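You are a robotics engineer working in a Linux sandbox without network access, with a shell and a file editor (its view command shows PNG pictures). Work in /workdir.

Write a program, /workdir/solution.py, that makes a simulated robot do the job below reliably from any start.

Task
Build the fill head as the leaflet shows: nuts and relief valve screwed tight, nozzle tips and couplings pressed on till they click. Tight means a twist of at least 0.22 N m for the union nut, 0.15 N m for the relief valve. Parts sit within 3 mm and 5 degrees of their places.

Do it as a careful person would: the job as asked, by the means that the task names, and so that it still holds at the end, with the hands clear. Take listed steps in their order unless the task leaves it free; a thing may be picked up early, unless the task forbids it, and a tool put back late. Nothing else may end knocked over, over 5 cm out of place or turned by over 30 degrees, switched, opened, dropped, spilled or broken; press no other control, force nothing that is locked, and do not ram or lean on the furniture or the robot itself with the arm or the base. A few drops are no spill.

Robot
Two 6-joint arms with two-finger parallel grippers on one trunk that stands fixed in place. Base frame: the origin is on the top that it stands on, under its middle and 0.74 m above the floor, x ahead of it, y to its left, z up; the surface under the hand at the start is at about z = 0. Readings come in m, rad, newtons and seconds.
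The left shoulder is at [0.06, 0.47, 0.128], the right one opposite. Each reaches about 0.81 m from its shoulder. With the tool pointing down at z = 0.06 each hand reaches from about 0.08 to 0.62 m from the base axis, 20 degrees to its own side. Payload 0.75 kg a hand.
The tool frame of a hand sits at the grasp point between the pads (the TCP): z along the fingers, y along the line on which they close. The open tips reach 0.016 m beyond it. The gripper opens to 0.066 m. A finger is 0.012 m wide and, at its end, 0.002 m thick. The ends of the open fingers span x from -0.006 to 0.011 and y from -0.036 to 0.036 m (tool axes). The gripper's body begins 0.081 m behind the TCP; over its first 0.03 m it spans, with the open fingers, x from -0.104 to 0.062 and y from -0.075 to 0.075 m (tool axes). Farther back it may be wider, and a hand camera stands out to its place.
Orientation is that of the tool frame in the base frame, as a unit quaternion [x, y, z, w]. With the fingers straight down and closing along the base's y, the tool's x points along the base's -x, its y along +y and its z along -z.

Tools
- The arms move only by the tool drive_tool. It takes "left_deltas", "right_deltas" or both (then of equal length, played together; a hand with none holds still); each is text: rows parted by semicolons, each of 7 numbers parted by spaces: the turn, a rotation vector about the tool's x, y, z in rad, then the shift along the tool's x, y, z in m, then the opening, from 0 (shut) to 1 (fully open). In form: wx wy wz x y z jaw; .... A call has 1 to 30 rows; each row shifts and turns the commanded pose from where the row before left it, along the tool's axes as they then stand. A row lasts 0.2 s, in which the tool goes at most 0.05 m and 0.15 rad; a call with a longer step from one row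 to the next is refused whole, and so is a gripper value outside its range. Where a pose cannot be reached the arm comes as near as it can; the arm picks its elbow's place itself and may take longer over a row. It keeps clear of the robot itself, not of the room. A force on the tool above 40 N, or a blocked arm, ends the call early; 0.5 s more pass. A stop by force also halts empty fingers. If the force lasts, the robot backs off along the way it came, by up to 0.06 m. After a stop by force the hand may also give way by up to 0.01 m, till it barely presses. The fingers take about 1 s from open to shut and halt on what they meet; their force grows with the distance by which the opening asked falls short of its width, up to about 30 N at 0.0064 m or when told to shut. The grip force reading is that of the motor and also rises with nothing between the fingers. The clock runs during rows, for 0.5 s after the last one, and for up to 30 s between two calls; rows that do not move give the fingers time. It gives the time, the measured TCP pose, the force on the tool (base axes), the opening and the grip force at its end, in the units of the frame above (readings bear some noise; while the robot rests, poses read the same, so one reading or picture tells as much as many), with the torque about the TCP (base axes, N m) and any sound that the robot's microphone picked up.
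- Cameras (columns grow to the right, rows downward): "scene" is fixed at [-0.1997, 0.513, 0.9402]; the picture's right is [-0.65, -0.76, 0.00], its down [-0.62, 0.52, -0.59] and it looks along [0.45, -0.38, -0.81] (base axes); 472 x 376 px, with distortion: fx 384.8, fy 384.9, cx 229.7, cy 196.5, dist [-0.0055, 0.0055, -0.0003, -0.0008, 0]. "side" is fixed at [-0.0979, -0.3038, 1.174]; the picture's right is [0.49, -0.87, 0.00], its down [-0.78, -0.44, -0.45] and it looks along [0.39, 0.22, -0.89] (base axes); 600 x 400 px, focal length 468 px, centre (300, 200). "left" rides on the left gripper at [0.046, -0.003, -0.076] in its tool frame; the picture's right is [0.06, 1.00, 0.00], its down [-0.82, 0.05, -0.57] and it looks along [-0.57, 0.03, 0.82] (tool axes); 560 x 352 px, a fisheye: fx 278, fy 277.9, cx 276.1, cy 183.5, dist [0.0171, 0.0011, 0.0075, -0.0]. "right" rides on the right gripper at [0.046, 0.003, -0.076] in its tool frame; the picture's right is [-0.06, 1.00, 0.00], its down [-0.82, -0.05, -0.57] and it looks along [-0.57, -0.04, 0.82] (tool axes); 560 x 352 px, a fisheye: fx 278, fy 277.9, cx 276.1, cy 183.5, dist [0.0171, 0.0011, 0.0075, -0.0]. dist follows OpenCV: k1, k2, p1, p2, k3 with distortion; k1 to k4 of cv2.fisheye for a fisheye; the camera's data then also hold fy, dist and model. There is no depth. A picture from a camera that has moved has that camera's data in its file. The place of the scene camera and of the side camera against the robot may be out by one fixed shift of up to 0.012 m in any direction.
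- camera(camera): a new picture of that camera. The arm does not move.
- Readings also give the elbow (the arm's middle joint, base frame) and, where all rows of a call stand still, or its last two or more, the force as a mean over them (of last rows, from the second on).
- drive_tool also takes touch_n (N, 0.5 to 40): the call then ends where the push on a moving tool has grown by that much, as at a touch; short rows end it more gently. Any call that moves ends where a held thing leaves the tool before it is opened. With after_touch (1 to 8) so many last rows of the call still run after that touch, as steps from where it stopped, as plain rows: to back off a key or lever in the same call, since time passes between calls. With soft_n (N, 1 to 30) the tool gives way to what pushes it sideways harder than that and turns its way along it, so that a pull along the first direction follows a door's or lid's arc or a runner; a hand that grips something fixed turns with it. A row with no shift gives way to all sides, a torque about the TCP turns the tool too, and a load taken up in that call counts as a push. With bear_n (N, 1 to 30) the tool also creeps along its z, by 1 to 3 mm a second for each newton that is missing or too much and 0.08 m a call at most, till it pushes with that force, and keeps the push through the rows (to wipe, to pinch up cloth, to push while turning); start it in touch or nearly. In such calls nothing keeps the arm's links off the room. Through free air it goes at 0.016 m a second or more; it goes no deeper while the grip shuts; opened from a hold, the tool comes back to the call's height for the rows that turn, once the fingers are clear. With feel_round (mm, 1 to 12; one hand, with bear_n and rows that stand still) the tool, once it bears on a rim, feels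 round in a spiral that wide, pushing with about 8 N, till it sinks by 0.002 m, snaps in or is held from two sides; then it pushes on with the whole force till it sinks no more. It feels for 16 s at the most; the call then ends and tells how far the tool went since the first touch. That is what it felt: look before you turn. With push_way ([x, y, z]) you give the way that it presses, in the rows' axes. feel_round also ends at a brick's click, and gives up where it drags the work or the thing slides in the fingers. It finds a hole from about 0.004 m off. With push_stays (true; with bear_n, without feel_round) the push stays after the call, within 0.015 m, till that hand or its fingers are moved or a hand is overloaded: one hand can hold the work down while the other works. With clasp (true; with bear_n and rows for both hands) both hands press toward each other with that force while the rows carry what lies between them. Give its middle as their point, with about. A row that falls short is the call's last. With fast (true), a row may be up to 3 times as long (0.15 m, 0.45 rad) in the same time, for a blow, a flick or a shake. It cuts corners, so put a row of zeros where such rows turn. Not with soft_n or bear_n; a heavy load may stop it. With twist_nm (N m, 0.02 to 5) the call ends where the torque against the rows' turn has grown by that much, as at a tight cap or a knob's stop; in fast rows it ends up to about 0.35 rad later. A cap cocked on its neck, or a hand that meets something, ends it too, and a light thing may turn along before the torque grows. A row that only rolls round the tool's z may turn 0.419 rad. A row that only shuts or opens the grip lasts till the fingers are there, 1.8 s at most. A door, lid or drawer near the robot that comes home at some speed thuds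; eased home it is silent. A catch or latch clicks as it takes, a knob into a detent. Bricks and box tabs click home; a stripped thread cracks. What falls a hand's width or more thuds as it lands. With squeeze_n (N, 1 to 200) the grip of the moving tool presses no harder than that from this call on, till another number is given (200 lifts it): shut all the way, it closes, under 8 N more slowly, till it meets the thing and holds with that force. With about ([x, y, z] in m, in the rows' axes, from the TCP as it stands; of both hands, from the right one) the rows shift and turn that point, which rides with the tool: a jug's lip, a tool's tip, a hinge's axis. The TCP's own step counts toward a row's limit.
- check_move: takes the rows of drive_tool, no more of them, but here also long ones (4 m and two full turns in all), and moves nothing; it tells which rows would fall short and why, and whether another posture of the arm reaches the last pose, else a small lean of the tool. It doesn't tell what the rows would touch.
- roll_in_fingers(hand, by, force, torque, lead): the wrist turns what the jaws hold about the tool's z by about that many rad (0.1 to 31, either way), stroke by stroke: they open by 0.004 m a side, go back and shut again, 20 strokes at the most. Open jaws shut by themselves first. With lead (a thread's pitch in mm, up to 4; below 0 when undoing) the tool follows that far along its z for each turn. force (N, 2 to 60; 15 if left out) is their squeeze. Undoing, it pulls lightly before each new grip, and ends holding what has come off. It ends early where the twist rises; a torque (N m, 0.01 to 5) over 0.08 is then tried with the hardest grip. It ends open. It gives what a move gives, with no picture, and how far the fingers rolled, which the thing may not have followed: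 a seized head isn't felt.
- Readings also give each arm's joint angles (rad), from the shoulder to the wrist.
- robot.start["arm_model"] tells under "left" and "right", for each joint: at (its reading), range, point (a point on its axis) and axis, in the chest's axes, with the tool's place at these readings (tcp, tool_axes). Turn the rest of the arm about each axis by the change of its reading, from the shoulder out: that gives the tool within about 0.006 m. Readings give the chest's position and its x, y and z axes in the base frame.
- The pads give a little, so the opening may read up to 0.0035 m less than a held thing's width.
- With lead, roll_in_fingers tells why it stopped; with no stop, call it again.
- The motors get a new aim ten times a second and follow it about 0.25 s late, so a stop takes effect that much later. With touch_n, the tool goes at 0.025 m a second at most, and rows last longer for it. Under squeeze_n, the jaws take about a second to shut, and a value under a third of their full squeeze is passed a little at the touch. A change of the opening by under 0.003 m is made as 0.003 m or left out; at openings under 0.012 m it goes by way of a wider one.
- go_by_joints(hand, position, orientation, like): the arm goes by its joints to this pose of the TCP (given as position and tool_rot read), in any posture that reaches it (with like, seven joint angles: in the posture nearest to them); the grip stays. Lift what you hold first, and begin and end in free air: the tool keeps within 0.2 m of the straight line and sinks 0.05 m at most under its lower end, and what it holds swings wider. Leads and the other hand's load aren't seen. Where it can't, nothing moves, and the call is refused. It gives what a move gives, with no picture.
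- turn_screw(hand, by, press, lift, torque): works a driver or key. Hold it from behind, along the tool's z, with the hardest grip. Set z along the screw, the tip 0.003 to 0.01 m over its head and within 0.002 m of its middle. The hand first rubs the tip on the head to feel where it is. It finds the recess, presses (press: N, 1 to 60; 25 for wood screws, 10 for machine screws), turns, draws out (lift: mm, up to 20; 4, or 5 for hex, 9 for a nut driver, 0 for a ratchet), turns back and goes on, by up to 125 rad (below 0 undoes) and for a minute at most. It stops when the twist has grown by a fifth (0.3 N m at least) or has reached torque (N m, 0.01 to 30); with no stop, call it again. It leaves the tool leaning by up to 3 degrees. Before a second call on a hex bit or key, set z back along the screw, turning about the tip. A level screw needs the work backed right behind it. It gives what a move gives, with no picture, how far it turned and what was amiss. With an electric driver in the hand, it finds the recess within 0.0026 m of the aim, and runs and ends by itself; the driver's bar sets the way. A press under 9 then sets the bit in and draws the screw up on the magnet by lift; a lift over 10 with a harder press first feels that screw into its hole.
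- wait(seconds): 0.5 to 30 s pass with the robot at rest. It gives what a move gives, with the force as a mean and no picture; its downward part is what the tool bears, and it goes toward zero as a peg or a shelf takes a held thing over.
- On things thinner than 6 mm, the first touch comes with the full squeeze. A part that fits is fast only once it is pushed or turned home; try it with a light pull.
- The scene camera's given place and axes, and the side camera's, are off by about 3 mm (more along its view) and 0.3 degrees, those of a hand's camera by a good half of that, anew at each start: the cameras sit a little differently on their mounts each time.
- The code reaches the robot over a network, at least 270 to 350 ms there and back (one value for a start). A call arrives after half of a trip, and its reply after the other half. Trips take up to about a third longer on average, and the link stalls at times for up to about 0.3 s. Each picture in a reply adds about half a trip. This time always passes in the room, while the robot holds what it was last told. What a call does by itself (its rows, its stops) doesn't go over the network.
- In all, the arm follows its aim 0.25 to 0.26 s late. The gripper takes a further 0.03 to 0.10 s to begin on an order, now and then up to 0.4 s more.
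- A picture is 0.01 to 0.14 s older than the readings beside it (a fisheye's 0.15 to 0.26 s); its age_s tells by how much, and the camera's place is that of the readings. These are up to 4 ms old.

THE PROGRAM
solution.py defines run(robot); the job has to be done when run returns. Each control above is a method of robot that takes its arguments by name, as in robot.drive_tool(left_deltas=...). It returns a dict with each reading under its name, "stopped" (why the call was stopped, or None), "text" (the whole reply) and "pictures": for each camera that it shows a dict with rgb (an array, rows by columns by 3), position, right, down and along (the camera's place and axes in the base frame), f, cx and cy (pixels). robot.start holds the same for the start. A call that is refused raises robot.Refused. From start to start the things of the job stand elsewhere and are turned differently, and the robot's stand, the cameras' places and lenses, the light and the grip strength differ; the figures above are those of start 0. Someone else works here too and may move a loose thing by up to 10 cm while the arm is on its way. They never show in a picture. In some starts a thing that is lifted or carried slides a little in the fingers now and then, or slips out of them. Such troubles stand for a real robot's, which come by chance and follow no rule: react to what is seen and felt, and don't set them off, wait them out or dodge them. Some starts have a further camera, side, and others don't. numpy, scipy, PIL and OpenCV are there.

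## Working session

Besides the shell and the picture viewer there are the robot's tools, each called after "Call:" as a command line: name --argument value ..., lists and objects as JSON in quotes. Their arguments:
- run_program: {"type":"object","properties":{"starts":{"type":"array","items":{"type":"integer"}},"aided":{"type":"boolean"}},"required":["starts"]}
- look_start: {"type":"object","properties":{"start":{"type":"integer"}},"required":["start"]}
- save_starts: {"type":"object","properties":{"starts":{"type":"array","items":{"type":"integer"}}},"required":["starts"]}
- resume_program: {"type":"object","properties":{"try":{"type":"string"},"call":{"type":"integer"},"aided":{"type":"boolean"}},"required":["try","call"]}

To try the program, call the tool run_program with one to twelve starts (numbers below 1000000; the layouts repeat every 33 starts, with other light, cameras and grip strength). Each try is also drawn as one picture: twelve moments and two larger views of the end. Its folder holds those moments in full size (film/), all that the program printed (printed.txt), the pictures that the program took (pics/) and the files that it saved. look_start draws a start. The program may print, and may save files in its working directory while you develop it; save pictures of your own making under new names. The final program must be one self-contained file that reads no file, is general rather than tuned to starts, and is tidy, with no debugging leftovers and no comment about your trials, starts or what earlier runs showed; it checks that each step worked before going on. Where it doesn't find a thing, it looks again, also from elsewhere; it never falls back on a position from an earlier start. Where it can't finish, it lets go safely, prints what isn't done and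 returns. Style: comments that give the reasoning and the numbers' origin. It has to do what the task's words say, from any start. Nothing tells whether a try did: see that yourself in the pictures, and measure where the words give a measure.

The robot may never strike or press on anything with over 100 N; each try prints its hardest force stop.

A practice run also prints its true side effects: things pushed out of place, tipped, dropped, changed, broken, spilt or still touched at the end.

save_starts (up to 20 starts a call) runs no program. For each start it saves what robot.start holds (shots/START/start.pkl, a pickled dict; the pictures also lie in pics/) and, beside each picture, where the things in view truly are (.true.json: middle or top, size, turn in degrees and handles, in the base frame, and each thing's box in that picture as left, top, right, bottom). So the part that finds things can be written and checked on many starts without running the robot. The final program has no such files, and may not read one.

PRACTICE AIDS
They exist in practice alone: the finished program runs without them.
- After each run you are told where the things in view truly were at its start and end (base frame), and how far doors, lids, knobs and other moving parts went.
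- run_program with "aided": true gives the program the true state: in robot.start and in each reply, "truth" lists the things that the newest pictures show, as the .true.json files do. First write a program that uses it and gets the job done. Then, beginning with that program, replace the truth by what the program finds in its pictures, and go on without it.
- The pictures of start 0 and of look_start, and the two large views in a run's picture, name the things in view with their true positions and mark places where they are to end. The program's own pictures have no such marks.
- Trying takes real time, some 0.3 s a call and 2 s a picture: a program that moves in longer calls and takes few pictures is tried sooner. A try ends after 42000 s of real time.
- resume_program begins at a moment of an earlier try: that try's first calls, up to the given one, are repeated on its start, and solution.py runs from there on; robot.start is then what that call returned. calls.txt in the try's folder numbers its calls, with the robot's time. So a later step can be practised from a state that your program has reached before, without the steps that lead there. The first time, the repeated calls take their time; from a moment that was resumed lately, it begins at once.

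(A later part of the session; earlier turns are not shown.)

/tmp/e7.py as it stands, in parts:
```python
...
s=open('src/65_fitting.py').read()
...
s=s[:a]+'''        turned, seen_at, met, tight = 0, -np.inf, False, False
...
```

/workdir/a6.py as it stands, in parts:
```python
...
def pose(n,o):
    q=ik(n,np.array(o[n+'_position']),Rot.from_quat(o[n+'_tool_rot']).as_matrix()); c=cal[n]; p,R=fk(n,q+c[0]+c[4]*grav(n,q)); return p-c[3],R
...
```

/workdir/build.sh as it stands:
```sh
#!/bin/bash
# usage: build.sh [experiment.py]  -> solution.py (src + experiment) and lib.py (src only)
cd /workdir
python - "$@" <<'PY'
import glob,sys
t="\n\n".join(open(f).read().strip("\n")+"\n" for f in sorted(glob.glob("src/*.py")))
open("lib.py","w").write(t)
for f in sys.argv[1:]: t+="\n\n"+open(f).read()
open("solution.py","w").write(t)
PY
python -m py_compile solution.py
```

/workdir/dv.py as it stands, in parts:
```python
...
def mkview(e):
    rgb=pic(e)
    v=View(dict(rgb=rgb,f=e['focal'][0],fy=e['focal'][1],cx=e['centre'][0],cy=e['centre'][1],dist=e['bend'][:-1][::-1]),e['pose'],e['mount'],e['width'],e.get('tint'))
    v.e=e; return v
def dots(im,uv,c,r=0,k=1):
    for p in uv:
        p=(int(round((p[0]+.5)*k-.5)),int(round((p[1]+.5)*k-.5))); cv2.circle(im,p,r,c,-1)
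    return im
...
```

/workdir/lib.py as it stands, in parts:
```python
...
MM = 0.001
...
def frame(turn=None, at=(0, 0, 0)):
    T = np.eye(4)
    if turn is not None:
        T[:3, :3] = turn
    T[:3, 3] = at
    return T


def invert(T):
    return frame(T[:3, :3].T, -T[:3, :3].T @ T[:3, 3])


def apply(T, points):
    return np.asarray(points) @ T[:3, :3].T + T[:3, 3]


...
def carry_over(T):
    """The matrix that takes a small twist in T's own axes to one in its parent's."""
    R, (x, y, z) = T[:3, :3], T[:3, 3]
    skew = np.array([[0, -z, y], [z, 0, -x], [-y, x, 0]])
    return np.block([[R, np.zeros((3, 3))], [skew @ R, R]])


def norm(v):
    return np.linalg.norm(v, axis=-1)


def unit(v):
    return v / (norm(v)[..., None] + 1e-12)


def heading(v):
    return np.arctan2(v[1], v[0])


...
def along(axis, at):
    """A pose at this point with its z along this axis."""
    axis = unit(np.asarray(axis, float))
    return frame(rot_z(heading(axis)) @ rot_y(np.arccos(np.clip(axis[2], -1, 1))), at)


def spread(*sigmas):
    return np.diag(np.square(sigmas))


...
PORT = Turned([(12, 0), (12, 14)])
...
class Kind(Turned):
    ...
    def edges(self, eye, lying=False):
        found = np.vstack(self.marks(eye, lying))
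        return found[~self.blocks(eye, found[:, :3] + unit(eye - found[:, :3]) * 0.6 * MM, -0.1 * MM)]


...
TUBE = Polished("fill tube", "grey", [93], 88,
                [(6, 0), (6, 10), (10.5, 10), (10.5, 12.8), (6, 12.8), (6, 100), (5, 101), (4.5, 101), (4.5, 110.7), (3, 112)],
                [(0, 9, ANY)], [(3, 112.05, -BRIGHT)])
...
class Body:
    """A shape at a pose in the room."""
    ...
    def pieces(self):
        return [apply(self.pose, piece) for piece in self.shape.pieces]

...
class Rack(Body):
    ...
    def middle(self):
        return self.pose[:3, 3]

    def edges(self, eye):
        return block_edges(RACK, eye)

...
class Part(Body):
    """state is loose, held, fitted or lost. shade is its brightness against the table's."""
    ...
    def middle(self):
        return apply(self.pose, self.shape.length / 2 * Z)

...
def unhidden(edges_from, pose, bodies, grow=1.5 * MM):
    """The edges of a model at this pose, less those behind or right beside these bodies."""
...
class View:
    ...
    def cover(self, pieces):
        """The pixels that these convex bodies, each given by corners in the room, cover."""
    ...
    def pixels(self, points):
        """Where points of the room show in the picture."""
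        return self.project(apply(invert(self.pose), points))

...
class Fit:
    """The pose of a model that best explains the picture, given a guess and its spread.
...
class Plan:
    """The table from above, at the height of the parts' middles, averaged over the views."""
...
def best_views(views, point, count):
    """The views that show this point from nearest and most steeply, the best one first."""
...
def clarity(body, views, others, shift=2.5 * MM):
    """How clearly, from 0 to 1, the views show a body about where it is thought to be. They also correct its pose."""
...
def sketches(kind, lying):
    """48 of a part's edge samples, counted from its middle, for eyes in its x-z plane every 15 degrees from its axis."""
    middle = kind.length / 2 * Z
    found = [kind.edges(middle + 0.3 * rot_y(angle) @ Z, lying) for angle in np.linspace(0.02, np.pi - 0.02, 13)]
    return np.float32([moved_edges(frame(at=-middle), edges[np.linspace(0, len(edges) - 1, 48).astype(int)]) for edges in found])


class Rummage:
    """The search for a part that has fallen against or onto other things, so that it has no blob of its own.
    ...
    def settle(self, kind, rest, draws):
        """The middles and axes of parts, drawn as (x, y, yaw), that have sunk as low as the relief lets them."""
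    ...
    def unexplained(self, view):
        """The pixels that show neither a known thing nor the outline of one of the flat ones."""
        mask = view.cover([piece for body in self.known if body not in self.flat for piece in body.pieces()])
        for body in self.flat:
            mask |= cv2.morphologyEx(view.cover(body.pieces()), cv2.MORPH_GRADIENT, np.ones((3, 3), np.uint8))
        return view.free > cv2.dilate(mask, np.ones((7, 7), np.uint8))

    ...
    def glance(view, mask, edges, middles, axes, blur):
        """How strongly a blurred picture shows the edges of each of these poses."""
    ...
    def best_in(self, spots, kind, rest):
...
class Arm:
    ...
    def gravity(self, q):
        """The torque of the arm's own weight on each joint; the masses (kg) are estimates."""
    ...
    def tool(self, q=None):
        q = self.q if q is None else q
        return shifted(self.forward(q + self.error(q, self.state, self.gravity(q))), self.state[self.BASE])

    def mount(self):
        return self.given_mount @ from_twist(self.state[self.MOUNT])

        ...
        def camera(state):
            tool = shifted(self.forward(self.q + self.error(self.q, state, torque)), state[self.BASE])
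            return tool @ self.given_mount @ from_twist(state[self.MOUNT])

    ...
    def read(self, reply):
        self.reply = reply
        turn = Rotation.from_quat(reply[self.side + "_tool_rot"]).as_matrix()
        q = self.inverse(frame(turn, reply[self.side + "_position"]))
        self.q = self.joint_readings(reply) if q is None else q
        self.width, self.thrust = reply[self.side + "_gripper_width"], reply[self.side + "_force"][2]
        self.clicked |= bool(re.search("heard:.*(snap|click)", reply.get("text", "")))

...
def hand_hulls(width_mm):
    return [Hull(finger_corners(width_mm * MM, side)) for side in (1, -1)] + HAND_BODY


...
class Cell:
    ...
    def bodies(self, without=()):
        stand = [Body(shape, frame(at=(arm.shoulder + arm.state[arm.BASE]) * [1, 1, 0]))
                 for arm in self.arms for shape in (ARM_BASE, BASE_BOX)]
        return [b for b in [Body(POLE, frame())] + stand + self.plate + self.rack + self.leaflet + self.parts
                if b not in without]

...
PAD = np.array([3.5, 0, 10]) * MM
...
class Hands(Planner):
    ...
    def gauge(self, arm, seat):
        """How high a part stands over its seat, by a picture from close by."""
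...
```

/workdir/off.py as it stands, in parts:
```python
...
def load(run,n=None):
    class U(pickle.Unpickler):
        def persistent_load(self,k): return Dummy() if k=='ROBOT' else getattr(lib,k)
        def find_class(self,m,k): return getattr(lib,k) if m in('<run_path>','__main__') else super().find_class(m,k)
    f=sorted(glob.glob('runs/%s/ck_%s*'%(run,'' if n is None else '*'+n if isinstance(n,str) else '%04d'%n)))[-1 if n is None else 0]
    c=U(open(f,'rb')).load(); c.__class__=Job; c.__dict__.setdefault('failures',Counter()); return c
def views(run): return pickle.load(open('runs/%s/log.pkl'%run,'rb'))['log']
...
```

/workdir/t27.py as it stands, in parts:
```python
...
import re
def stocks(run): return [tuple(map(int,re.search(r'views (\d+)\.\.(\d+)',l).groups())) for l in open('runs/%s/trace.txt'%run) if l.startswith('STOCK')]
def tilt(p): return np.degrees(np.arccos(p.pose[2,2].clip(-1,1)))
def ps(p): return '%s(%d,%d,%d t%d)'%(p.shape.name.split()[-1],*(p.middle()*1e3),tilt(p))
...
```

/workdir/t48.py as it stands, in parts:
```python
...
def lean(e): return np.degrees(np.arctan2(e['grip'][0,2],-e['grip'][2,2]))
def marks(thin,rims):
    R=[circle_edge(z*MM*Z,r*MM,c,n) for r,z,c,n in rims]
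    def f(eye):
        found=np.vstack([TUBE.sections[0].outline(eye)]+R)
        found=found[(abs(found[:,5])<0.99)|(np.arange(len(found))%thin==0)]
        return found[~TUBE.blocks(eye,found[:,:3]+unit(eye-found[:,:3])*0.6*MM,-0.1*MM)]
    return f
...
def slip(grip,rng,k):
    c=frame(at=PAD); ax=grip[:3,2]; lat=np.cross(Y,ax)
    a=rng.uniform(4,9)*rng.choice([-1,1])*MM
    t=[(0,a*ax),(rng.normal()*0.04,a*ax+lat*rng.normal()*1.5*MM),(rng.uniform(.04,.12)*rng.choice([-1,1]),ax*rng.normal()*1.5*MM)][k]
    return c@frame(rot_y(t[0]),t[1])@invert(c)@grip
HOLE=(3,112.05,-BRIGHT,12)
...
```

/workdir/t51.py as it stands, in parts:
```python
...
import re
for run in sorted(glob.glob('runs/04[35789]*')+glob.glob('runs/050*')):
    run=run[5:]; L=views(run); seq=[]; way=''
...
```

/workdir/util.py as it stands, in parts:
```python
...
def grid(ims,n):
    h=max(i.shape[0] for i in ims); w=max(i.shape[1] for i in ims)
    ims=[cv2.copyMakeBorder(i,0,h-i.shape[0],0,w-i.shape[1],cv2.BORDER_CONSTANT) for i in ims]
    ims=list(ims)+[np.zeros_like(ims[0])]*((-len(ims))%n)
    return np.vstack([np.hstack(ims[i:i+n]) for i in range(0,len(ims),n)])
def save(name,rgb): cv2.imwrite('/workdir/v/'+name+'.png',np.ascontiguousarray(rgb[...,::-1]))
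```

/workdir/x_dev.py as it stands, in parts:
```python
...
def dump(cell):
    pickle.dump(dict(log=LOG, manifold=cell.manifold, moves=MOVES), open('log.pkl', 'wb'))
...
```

View /workdir/v/m.png

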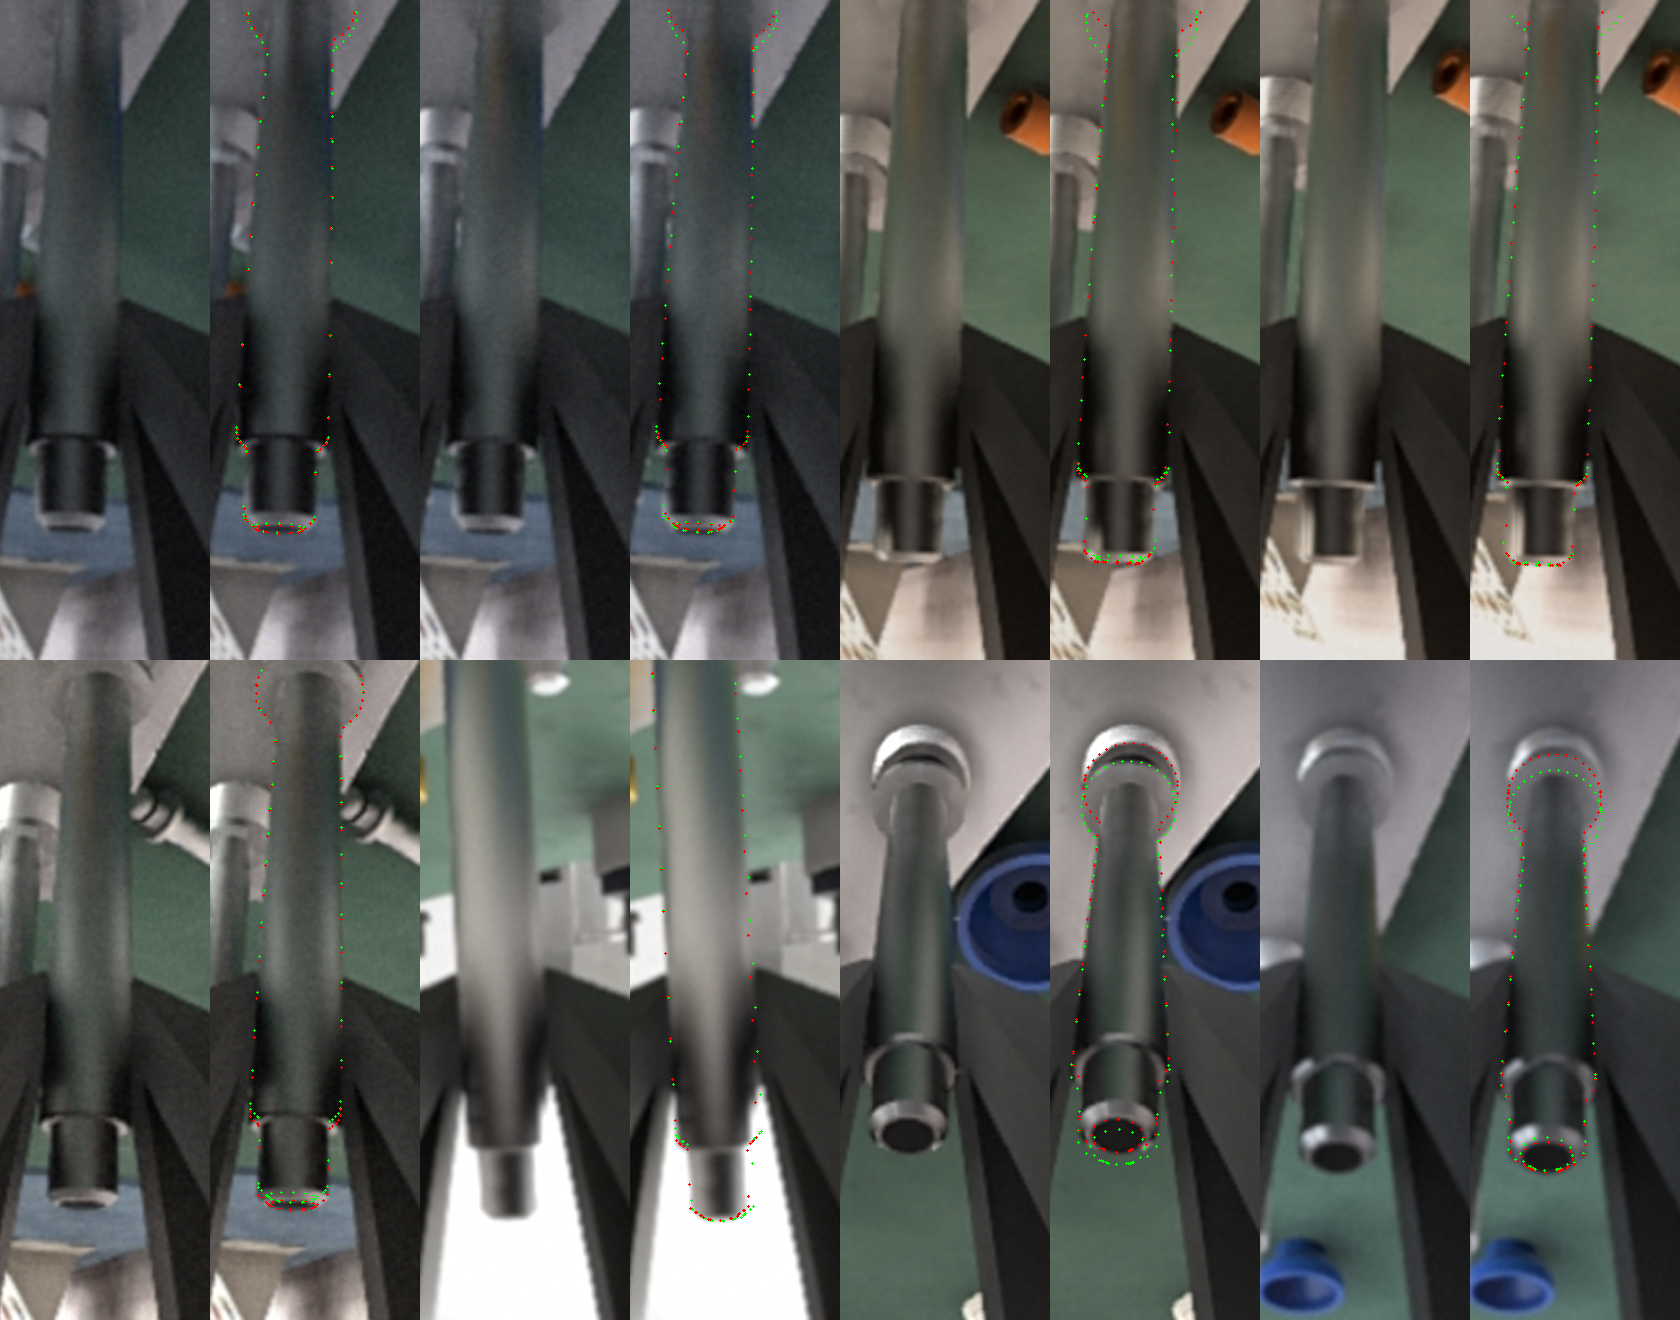

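```bash
cd /workdir; cat > t55.py <<'E'
from t48 import *
M={}
def three(v,e,grip,masked,thin,doubt=0.1):
    if e['run'] not in M: M[e['run']]=load(e['run'])
    c=M[e['run']]; camera=invert(v.mount); fingers=[Body(h,frame()) for h in hand_hulls(round(e['width']/MM)+2)[:2]]
    carry=carry_over(invert(grip)@frame(at=PAD)); tool=v.pose@invert(v.mount)
    base=spread(0.012,0.02,0.012,1.2*MM,0.4*MM,1.2*MM); down=np.r_[0,0,0,tool[2,:3]*[1,0,1]*8*MM]
    sp=(doubt**2*base, 0.25*base+np.outer(down,down), spread(0.01,0.15,0.01,4*MM,0.3*MM,4*MM))
    mask=v.lit>cv2.dilate(v.cover([p for b in c.plate if b.shape is PORT for p in b.pieces()]),np.ones((5,5),np.uint8)) if masked else v.lit
    return [Fit(v,camera@grip,carry@s@carry.T,unhidden(marks(thin,[HOLE]),grip,fingers,0.3*MM),mask) for s in sp]
if __name__=='__main__':
  for name in sys.argv[1:]:
    rng=np.random.default_rng(1); R=[]
    for e in C:
        v=mkview(e)
        for k in (-1,0,1,2):
            g=e['grip'] if k<0 else slip(e['grip'],rng,k); F=three(v,e,g,name[0]=='m',int(name[1]))
            R.append((k,lean(e),[f.quality for f in F],[f.share for f in F],[(invert(e['grip'])@p)[:3,3]*1e3 for p in (g,v.mount@F[1].pose,v.mount@F[2].pose)]))
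    pickle.dump(R,open('v/bench_%s.pkl'%name,'wb'))
E
cat > t56.py <<'E'
import pickle,sys,numpy as np
for name in sys.argv[1:]:
    R=pickle.load(open('v/bench_%s.pkl'%name,'rb')); K=np.array([r[0] for r in R]); Q=np.array([r[2] for r in R]); S=np.array([r[3] for r in R]); E=np.array([r[4] for r in R]); n=np.arange(len(R))
    for gain,more in ((.15,.08),(.15,.05),(.12,.08)):
        j=np.where(Q[:,2]>Q[:,1]+more,2,1); j=j*((Q[n,j]>Q[:,0]+gain)&(S[n,j]>.4)); err=E[n,j]; ax=abs(err[:,2])<2.5; la=np.hypot(err[:,0],err[:,1])<2.5
        print(name,gain,more,*['k%d sunk %.2f swung %.2f ax %.2f lat %.2f |'%(k,(j[s]==1).mean(),(j[s]==2).mean(),ax[s].mean(),la[s].mean()) for k in (-1,0,1,2) for s in [K==k]])
E
time (python t55.py m3 m2 & python t55.py u3 u2; wait); python t56.py u3 u2 m3 m2
```

```text
u3 0.15 0.08 k-1 sunk 0.00 swung 0.01 ax 1.00 lat 1.00 | k0 sunk 0.76 swung 0.14 ax 0.88 lat 0.65 | k1 sunk 0.75 swung 0.20 ax 0.94 lat 0.56 | k2 sunk 0.38 swung 0.37 ax 0.99 lat 0.29 |
u3 0.15 0.05 k-1 sunk 0.00 swung 0.01 ax 1.00 lat 1.00 | k0 sunk 0.73 swung 0.21 ax 0.91 lat 0.60 | k1 sunk 0.70 swung 0.26 ax 0.95 lat 0.56 | k2 sunk 0.32 swung 0.45 ax 0.99 lat 0.30 |
u3 0.12 0.08 k-1 sunk 0.00 swung 0.01 ax 1.00 lat 1.00 | k0 sunk 0.81 swung 0.14 ax 0.93 lat 0.60 | k1 sunk 0.77 swung 0.20 ax 0.96 lat 0.55 | k2 sunk 0.41 swung 0.38 ax 0.99 lat 0.30 |
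u2 0.15 0.08 k-1 sunk 0.00 swung 0.00 ax 1.00 lat 1.00 | k0 sunk 0.73 swung 0.12 ax 0.83 lat 0.73 | k1 sunk 0.75 swung 0.14 ax 0.87 lat 0.60 | k2 sunk 0.35 swung 0.37 ax 0.98 lat 0.27 |
u2 0.15 0.05 k-1 sunk 0.00 swung 0.00 ax 1.00 lat 1.00 | k0 sunk 0.69 swung 0.17 ax 0.84 lat 0.72 | k1 sunk 0.69 swung 0.22 ax 0.90 lat 0.56 | k2 sunk 0.30 swung 0.42 ax 0.98 lat 0.30 |
u2 0.12 0.08 k-1 sunk 0.00 swung 0.01 ax 1.00 lat 0.99 | k0 sunk 0.81 swung 0.12 ax 0.90 lat 0.68 | k1 sunk 0.79 swung 0.15 ax 0.92 lat 0.60 | k2 sunk 0.40 swung 0.40 ax 0.98 lat 0.30 |
m3 0.15 0.08 k-1 sunk 0.00 swung 0.01 ax 1.00 lat 1.00 | k0 sunk 0.87 swung 0.09 ax 0.96 lat 0.98 | k1 sunk 0.76 swung 0.22 ax 0.98 lat 0.89 | k2 sunk 0.23 swung 0.46 ax 0.99 lat 0.55 |
m3 0.15 0.05 k-1 sunk 0.00 swung 0.01 ax 1.00 lat 1.00 | k0 sunk 0.87 swung 0.11 ax 0.96 lat 0.96 | k1 sunk 0.69 swung 0.29 ax 0.98 lat 0.90 | k2 sunk 0.17 swung 0.57 ax 0.99 lat 0.62 |
m3 0.12 0.08 k-1 sunk 0.00 swung 0.01 ax 1.00 lat 1.00 | k0 sunk 0.89 swung 0.09 ax 0.96 lat 0.98 | k1 sunk 0.77 swung 0.22 ax 0.99 lat 0.89 | k2 sunk 0.29 swung 0.47 ax 0.99 lat 0.58 |
m2 0.15 0.08 k-1 sunk 0.00 swung 0.00 ax 1.00 lat 1.00 | k0 sunk 0.89 swung 0.07 ax 0.96 lat 0.99 | k1 sunk 0.78 swung 0.18 ax 0.95 lat 0.90 | k2 sunk 0.22 swung 0.46 ax 0.99 lat 0.54 |
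m2 0.15 0.05 k-1 sunk 0.00 swung 0.00 ax 1.00 lat 1.00 | k0 sunk 0.88 swung 0.08 ax 0.96 lat 0.99 | k1 sunk 0.74 swung 0.23 ax 0.96 lat 0.92 | k2 sunk 0.14 swung 0.59 ax 0.99 lat 0.64 |
m2 0.12 0.08 k-1 sunk 0.00 swung 0.01 ax 1.00 lat 0.99 | k0 sunk 0.91 swung 0.08 ax 0.97 lat 0.98 | k1 sunk 0.79 swung 0.18 ax 0.96 lat 0.90 | k2 sunk 0.27 swung 0.48 ax 0.99 lat 0.57 |
real	3m32.661s
user	6m29.668s
sys	0m18.016s
```

```bash
cd /workdir
cat > t57.py <<'E'
# tube gauges with all / thinned flanks
from off import *
import re
rows=[]
for run in sorted(glob.glob('runs/04[789]*')+glob.glob('runs/050*')):
    run=run[5:]; L=views(run); c=load(run); T=open('runs/%s/trace.txt'%run).read()
    for m in re.finditer(r'v(\d+) gauge[^\n]*\n(GAUGE fill tube|TROUBLE the fill tube) (\d)',T):
        e=L[int(m[1])]; v=mkview(e); guess=[f for f in e['fits'] if f[0]=='gauge'][0][2]; pose=v.pose@guess
        F=[Fit(v,guess,spread(0.02,0.02,0.01,0.7*MM,0.7*MM,3*MM),lambda eye:TUBE.edges(eye,thin)) for thin in (False,True)]
        z=[((v.pose@f.pose)[2,3]-c.manifold[2,3]-0.0465)*1e3 for f in F]
        rows.append((run,int(m[1]),m[2][0],F[0].share,F[1].share,*z))
R=np.array([r[3:] for r in rows]); print(len(R),np.percentile(R,[0,2,5,10,50,90,98,100],axis=0).round(2).T.tolist())
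for r in sorted(rows,key=lambda r:r[4])[:14]: print(*r[:3],np.round(r[3:],2).tolist())
for r in sorted(rows,key=lambda r:-abs(r[6]))[:8]: print(*r[:3],np.round(r[3:],2).tolist())
E
time python t57.py; cat t27.py
```

```text
131 [[0.27, 0.4, 0.69, 0.75, 0.83, 0.88, 0.91, 0.94], [0.32, 0.44, 0.69, 0.73, 0.82, 0.87, 0.92, 0.93], [-10.79, -2.02, -1.67, -1.48, -0.35, 0.56, 1.44, 5.31], [-2.96, -1.91, -1.57, -1.43, -0.17, 0.71, 1.74, 3.64]]
050_start54 77 T [0.32, 0.32, 1.78, -2.96]
050_start54 79 T [0.28, 0.34, -10.79, 2.47]
050_start54 179 T [0.27, 0.36, 3.39, 3.64]
050_start54 177 G [0.45, 0.49, 5.31, 2.46]
047_start29 84 G [0.67, 0.65, 0.29, 0.43]
047_start29 89 G [0.69, 0.68, -1.55, -1.45]
048_start46 67 G [0.82, 0.69, 0.31, 0.31]
048_start64 72 G [0.8, 0.7, -0.56, -0.56]
049_start49 71 G [0.69, 0.7, -1.4, -0.85]
050_start59 82 G [0.75, 0.71, -0.62, -0.55]
047_start29 75 G [0.83, 0.71, -0.1, -0.13]
049_start50 71 G [0.77, 0.72, -1.32, -1.29]
050_start53 127 G [0.73, 0.72, 0.13, 1.15]
049_start39 113 G [0.84, 0.73, -0.19, -0.03]
050_start54 179 T [0.27, 0.36, 3.39, 3.64]
050_start54 77 T [0.32, 0.32, 1.78, -2.96]
050_start54 79 T [0.28, 0.34, -10.79, 2.47]
050_start54 177 G [0.45, 0.49, 5.31, 2.46]
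049_start50 82 G [0.77, 0.84, -2.21, -1.98]
050_start53 143 G [0.79, 0.75, -2.09, -1.91]
049_start50 77 G [0.8, 0.83, -1.97, -1.91]
047_start88 110 G [0.81, 0.8, -1.65, -1.67]
# first-stage stock on recorded surveys: clarities of accepted and rejected
from off import *
import re
def stocks(run): return [tuple(map(int,re.search(r'views (\d+)\.\.(\d+)',l).groups())) for l in open('runs/%s/trace.txt'%run) if l.startswith('STOCK')]
def tilt(p): return np.degrees(np.arccos(p.pose[2,2].clip(-1,1)))
def ps(p): return '%s(%d,%d,%d t%d)'%(p.shape.name.split()[-1],*(p.middle()*1e3),tilt(p))
if __name__=='__main__':
  for run in sys.argv[1:]:
    c=load(run,'survey'); ref=c.parts; c.parts=[]; c.rack=[]; L=views(run); a,b=stocks(run)[0]
    V=[mkview(L[i]) for i in range(a,b+1)]; rec=[]; _c=lib.clarity
    def cl(body,*a,**k): v=_c(body,*a,**k); rec.append((v,body)); return v
    lib.clarity=cl; _i=lib.identify
    def idn(*a):
        r=_i(*a); rec[-len(r) or len(rec):]=r; return r
    lib.identify=idn; t=time.time(); c.take_stock(V,.44); lib.clarity=_c; lib.identify=_i
    val={id(b):v for v,b in rec}; out=[]
    for k in KINDS: out.append(k.name.split()[-1]+' '+'/'.join('%.2f'%v for v in sorted(val[id(p)] for p in c.parts if p.shape is k)[:2]))
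    bad=[ps(p) for p in c.parts if not any(q.shape is p.shape and norm(q.middle()-p.middle())<.004 and q.pose[:3,2]@p.pose[:3,2]>.98 for q in ref)]
    def wrong(p): return isinstance(p,Part) and not any(q.shape is p.shape and norm(q.middle()-p.middle())<.012 and q.pose[:3,2]@p.pose[:3,2]>.8 for q in ref)
    def margin(v,p): return min([val[id(q)]-v for q in c.parts if norm(q.middle()-p.middle())<.02],default=9)
    w=[(v,p) for v,p in rec if wrong(p)]
    print(run,'%.0fs'%(time.time()-t),'rack %.2f'%val[id(c.rack[0])],*out,'sh',*['%.2f'%p.shade for p in c.parts if p.shape is COUPLING],'miss',[k.name for k in c.missing()],bad,'| margin',*['%.2f %s'%(margin(v,p),ps(p)) for v,p in sorted(w,key=lambda e:margin(*e))[:1]],'| stray',*['%.2f %s'%(v,ps(p)) for v,p in sorted(w,key=lambda e:-e[0]) if margin(v,p)==9][:1],flush=True)
real	0m25.963s
user	0m24.751s
sys	0m1.404s
```

```bash
cd /workdir; ./build.sh x_dev.py >/dev/null; cat > t58.py <<'E'
from t27 import *
run='050_start54'; c=load(run,586); L=views(run); a,b=stocks(run)[int(sys.argv[1])]
c.parts=[p for p in c.parts if p.state!='lost' and p is not c.seats[4].part]; c.seats[4].part=None
V=[mkview(L[i]) for i in range(a,b+1)]; known=c.bodies(c.leaflet); plan=Plan(V,known)
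R=Rummage(plan,V,c.bodies(),c.plate[:2]+c.rack); print(len(R.tiles),c.manifold[:3,3]*1e3,[s.place*1e3+c.manifold[:3,3]*1e3 for s in c.seats[4:5]])
t=time.time(); found=[R.best_in(s,TUBE,TUBE.rests[0]) for s in R.tiles]; print('%.0fs'%(time.time()-t))
for sc,p in sorted(found,key=lambda e:-e[0])[:8]:
    q=Part(TUBE,p.pose.copy()); print('%.2f'%sc,ps(p),'az %.0f'%np.degrees(heading(p.pose[:3,2])),'clar %.2f'%clarity(q,V,c.bodies()),ps(q))
mid=np.array([0.3,0.0,0.055]); ims=[]
best=min(found,key=lambda e:norm(e[1].middle()-mid))[1]; print('nearest',ps(best))
for v in best_views(V,mid,6):
    k=2.5; im=cv2.resize(v.rgb.astype(np.uint8),None,fx=k,fy=k,interpolation=cv2.INTER_CUBIC); m=cv2.resize(np.uint8(R.unexplained(v)),None,fx=k,fy=k,interpolation=cv2.INTER_NEAREST)>0
    im[~m]=im[~m]*[0.6,0.6,1]; dots(im,v.pixels(apply(best.pose,best.edges(apply(invert(best.pose),v.pose[:3,3]))[:,:3])),(255,0,0),1,k)
    u=(v.pixels(mid[None])[0]*k).astype(int); x0,y0=np.clip(u-250,0,np.array(im.shape[1::-1])-500); ims.append(im[y0:y0+500,x0:x0+500])
util.save('m',util.grid(ims,3))
E
python t58.py 3
```

```text
39 [311.35 -80.24   0.  ] [array([333.35,  24.76,  46.5 ])]
11s
0.40 tube(311,270,30 t92) az 114 clar 0.33 tube(311,270,30 t92)
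0.39 tube(356,246,30 t92) az 132 clar 0.30 tube(356,246,30 t92)
0.39 tube(160,569,8 t92) az 179 clar 0.36 tube(166,571,8 t92)
0.39 tube(160,569,8 t92) az 179 clar 0.35 tube(166,571,8 t92)
0.36 tube(269,-190,51 t86) az 93 clar 0.39 tube(271,-187,50 t87)
0.36 tube(238,-161,35 t125) az 146 clar 0.31 tube(238,-161,35 t125)
0.36 tube(268,-135,51 t92) az 90 clar 0.41 tube(270,-133,51 t92)
0.35 tube(318,43,51 t92) az 73 clar 0.34 tube(318,43,51 t92)
nearest tube(318,43,51 t92)
```

View /workdir/v/m.png

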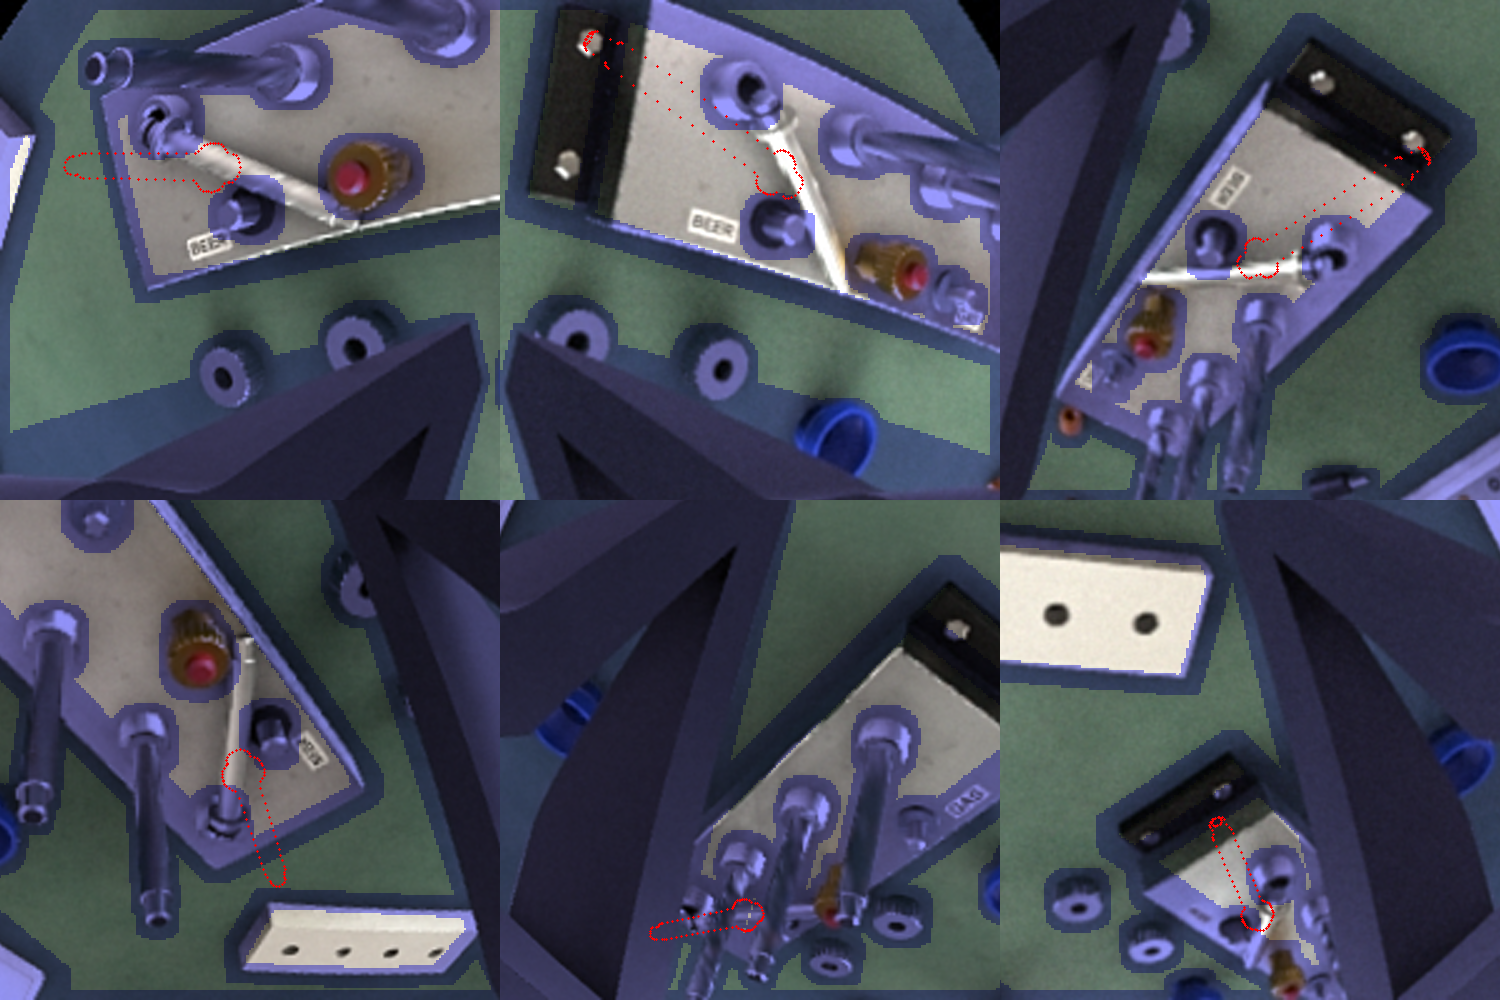

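```bash
cd /workdir; cat > t59.py <<'E'
from t27 import *
run='050_start54'; c=load(run,586); L=views(run); a,b=stocks(run)[int(sys.argv[1])]
c.parts=[p for p in c.parts if p.state!='lost' and p is not c.seats[4].part]; c.seats[4].part=None
V=[mkview(L[i]) for i in range(a,b+1)]; known=c.bodies(c.leaflet); plan=Plan(V,known)
R=Rummage(plan,V,c.bodies(),c.plate[:2]+c.rack); rng=np.random.default_rng(0)
best=[]
for k in range(30):
    foot=np.array([330,20,63])*MM+rng.normal(0,3*MM,3)*[1,1,.3]; ax=unit(np.array([-66,-85,-14.])+rng.normal(0,5,3)*[1,1,.3]); p=Part(TUBE,along(ax,foot)); clarity(p,V,c.bodies(),3*MM); best.append((clarity(p,V,c.bodies(),1*MM),p))
best.sort(key=lambda e:-e[0])
for v,p in best[:4]: print('%.2f'%v,ps(p),np.degrees(heading(p.pose[:3,2])))
p=best[0][1]; pickle.dump(p.pose,open('v/true54.pkl','wb'))
m,ax=R.settle(TUBE,TUBE.rests[0],np.array([[*p.middle()[:2],heading(p.pose[:3,2])]])); print('settled',m*1e3,np.degrees(np.arccos(ax[0,2])))
for name,(mm,aa) in dict(true=(p.middle()[None],p.pose[None,:3,2]),settled=(m,ax)).items():
  for blur in (3,2,1.3,1): print(name,blur,[round(float(R.glance(v,R.unexplained(v),sketches(TUBE,True),mm,aa,blur)[0]),2) for v in best_views(V,p.middle(),5)])
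ims=[]
for v in best_views(V,p.middle(),6):
    k=4; im=cv2.resize(v.rgb.astype(np.uint8),None,fx=k,fy=k,interpolation=cv2.INTER_CUBIC)
    dots(im,v.pixels(apply(p.pose,p.edges(apply(invert(p.pose),v.pose[:3,3]))[:,:3])),(255,0,0),1,k)
    u=(v.pixels(p.middle()[None])[0]*k).astype(int); x0,y0=np.clip(u-250,0,np.array(im.shape[1::-1])-500); ims.append(im[y0:y0+500,x0:x0+500])
util.save('m',util.grid(ims,3))
E
python t59.py 3
```

```text
0.52 tube(297,-19,52 t94) -125.24326176155327
0.52 tube(297,-19,52 t94) -125.2308889642556
0.52 tube(296,-20,54 t93) -125.06405461634229
0.52 tube(296,-20,54 t93) -125.0924418089259
settled [[297.2  -19.4   59.83]] 99.41712730546521
true 3 [0.41, 0.32, 0.41, 0.38, 0.15]
true 2 [0.41, 0.35, 0.38, 0.34, 0.15]
true 1.3 [0.42, 0.39, 0.39, 0.32, 0.15]
true 1 [0.42, 0.35, 0.36, 0.31, 0.15]
settled 3 [0.41, 0.33, 0.57, 0.29, 0.15]
settled 2 [0.39, 0.28, 0.57, 0.28, 0.15]
settled 1.3 [0.35, 0.25, 0.57, 0.32, 0.15]
settled 1 [0.33, 0.23, 0.57, 0.31, 0.15]
```

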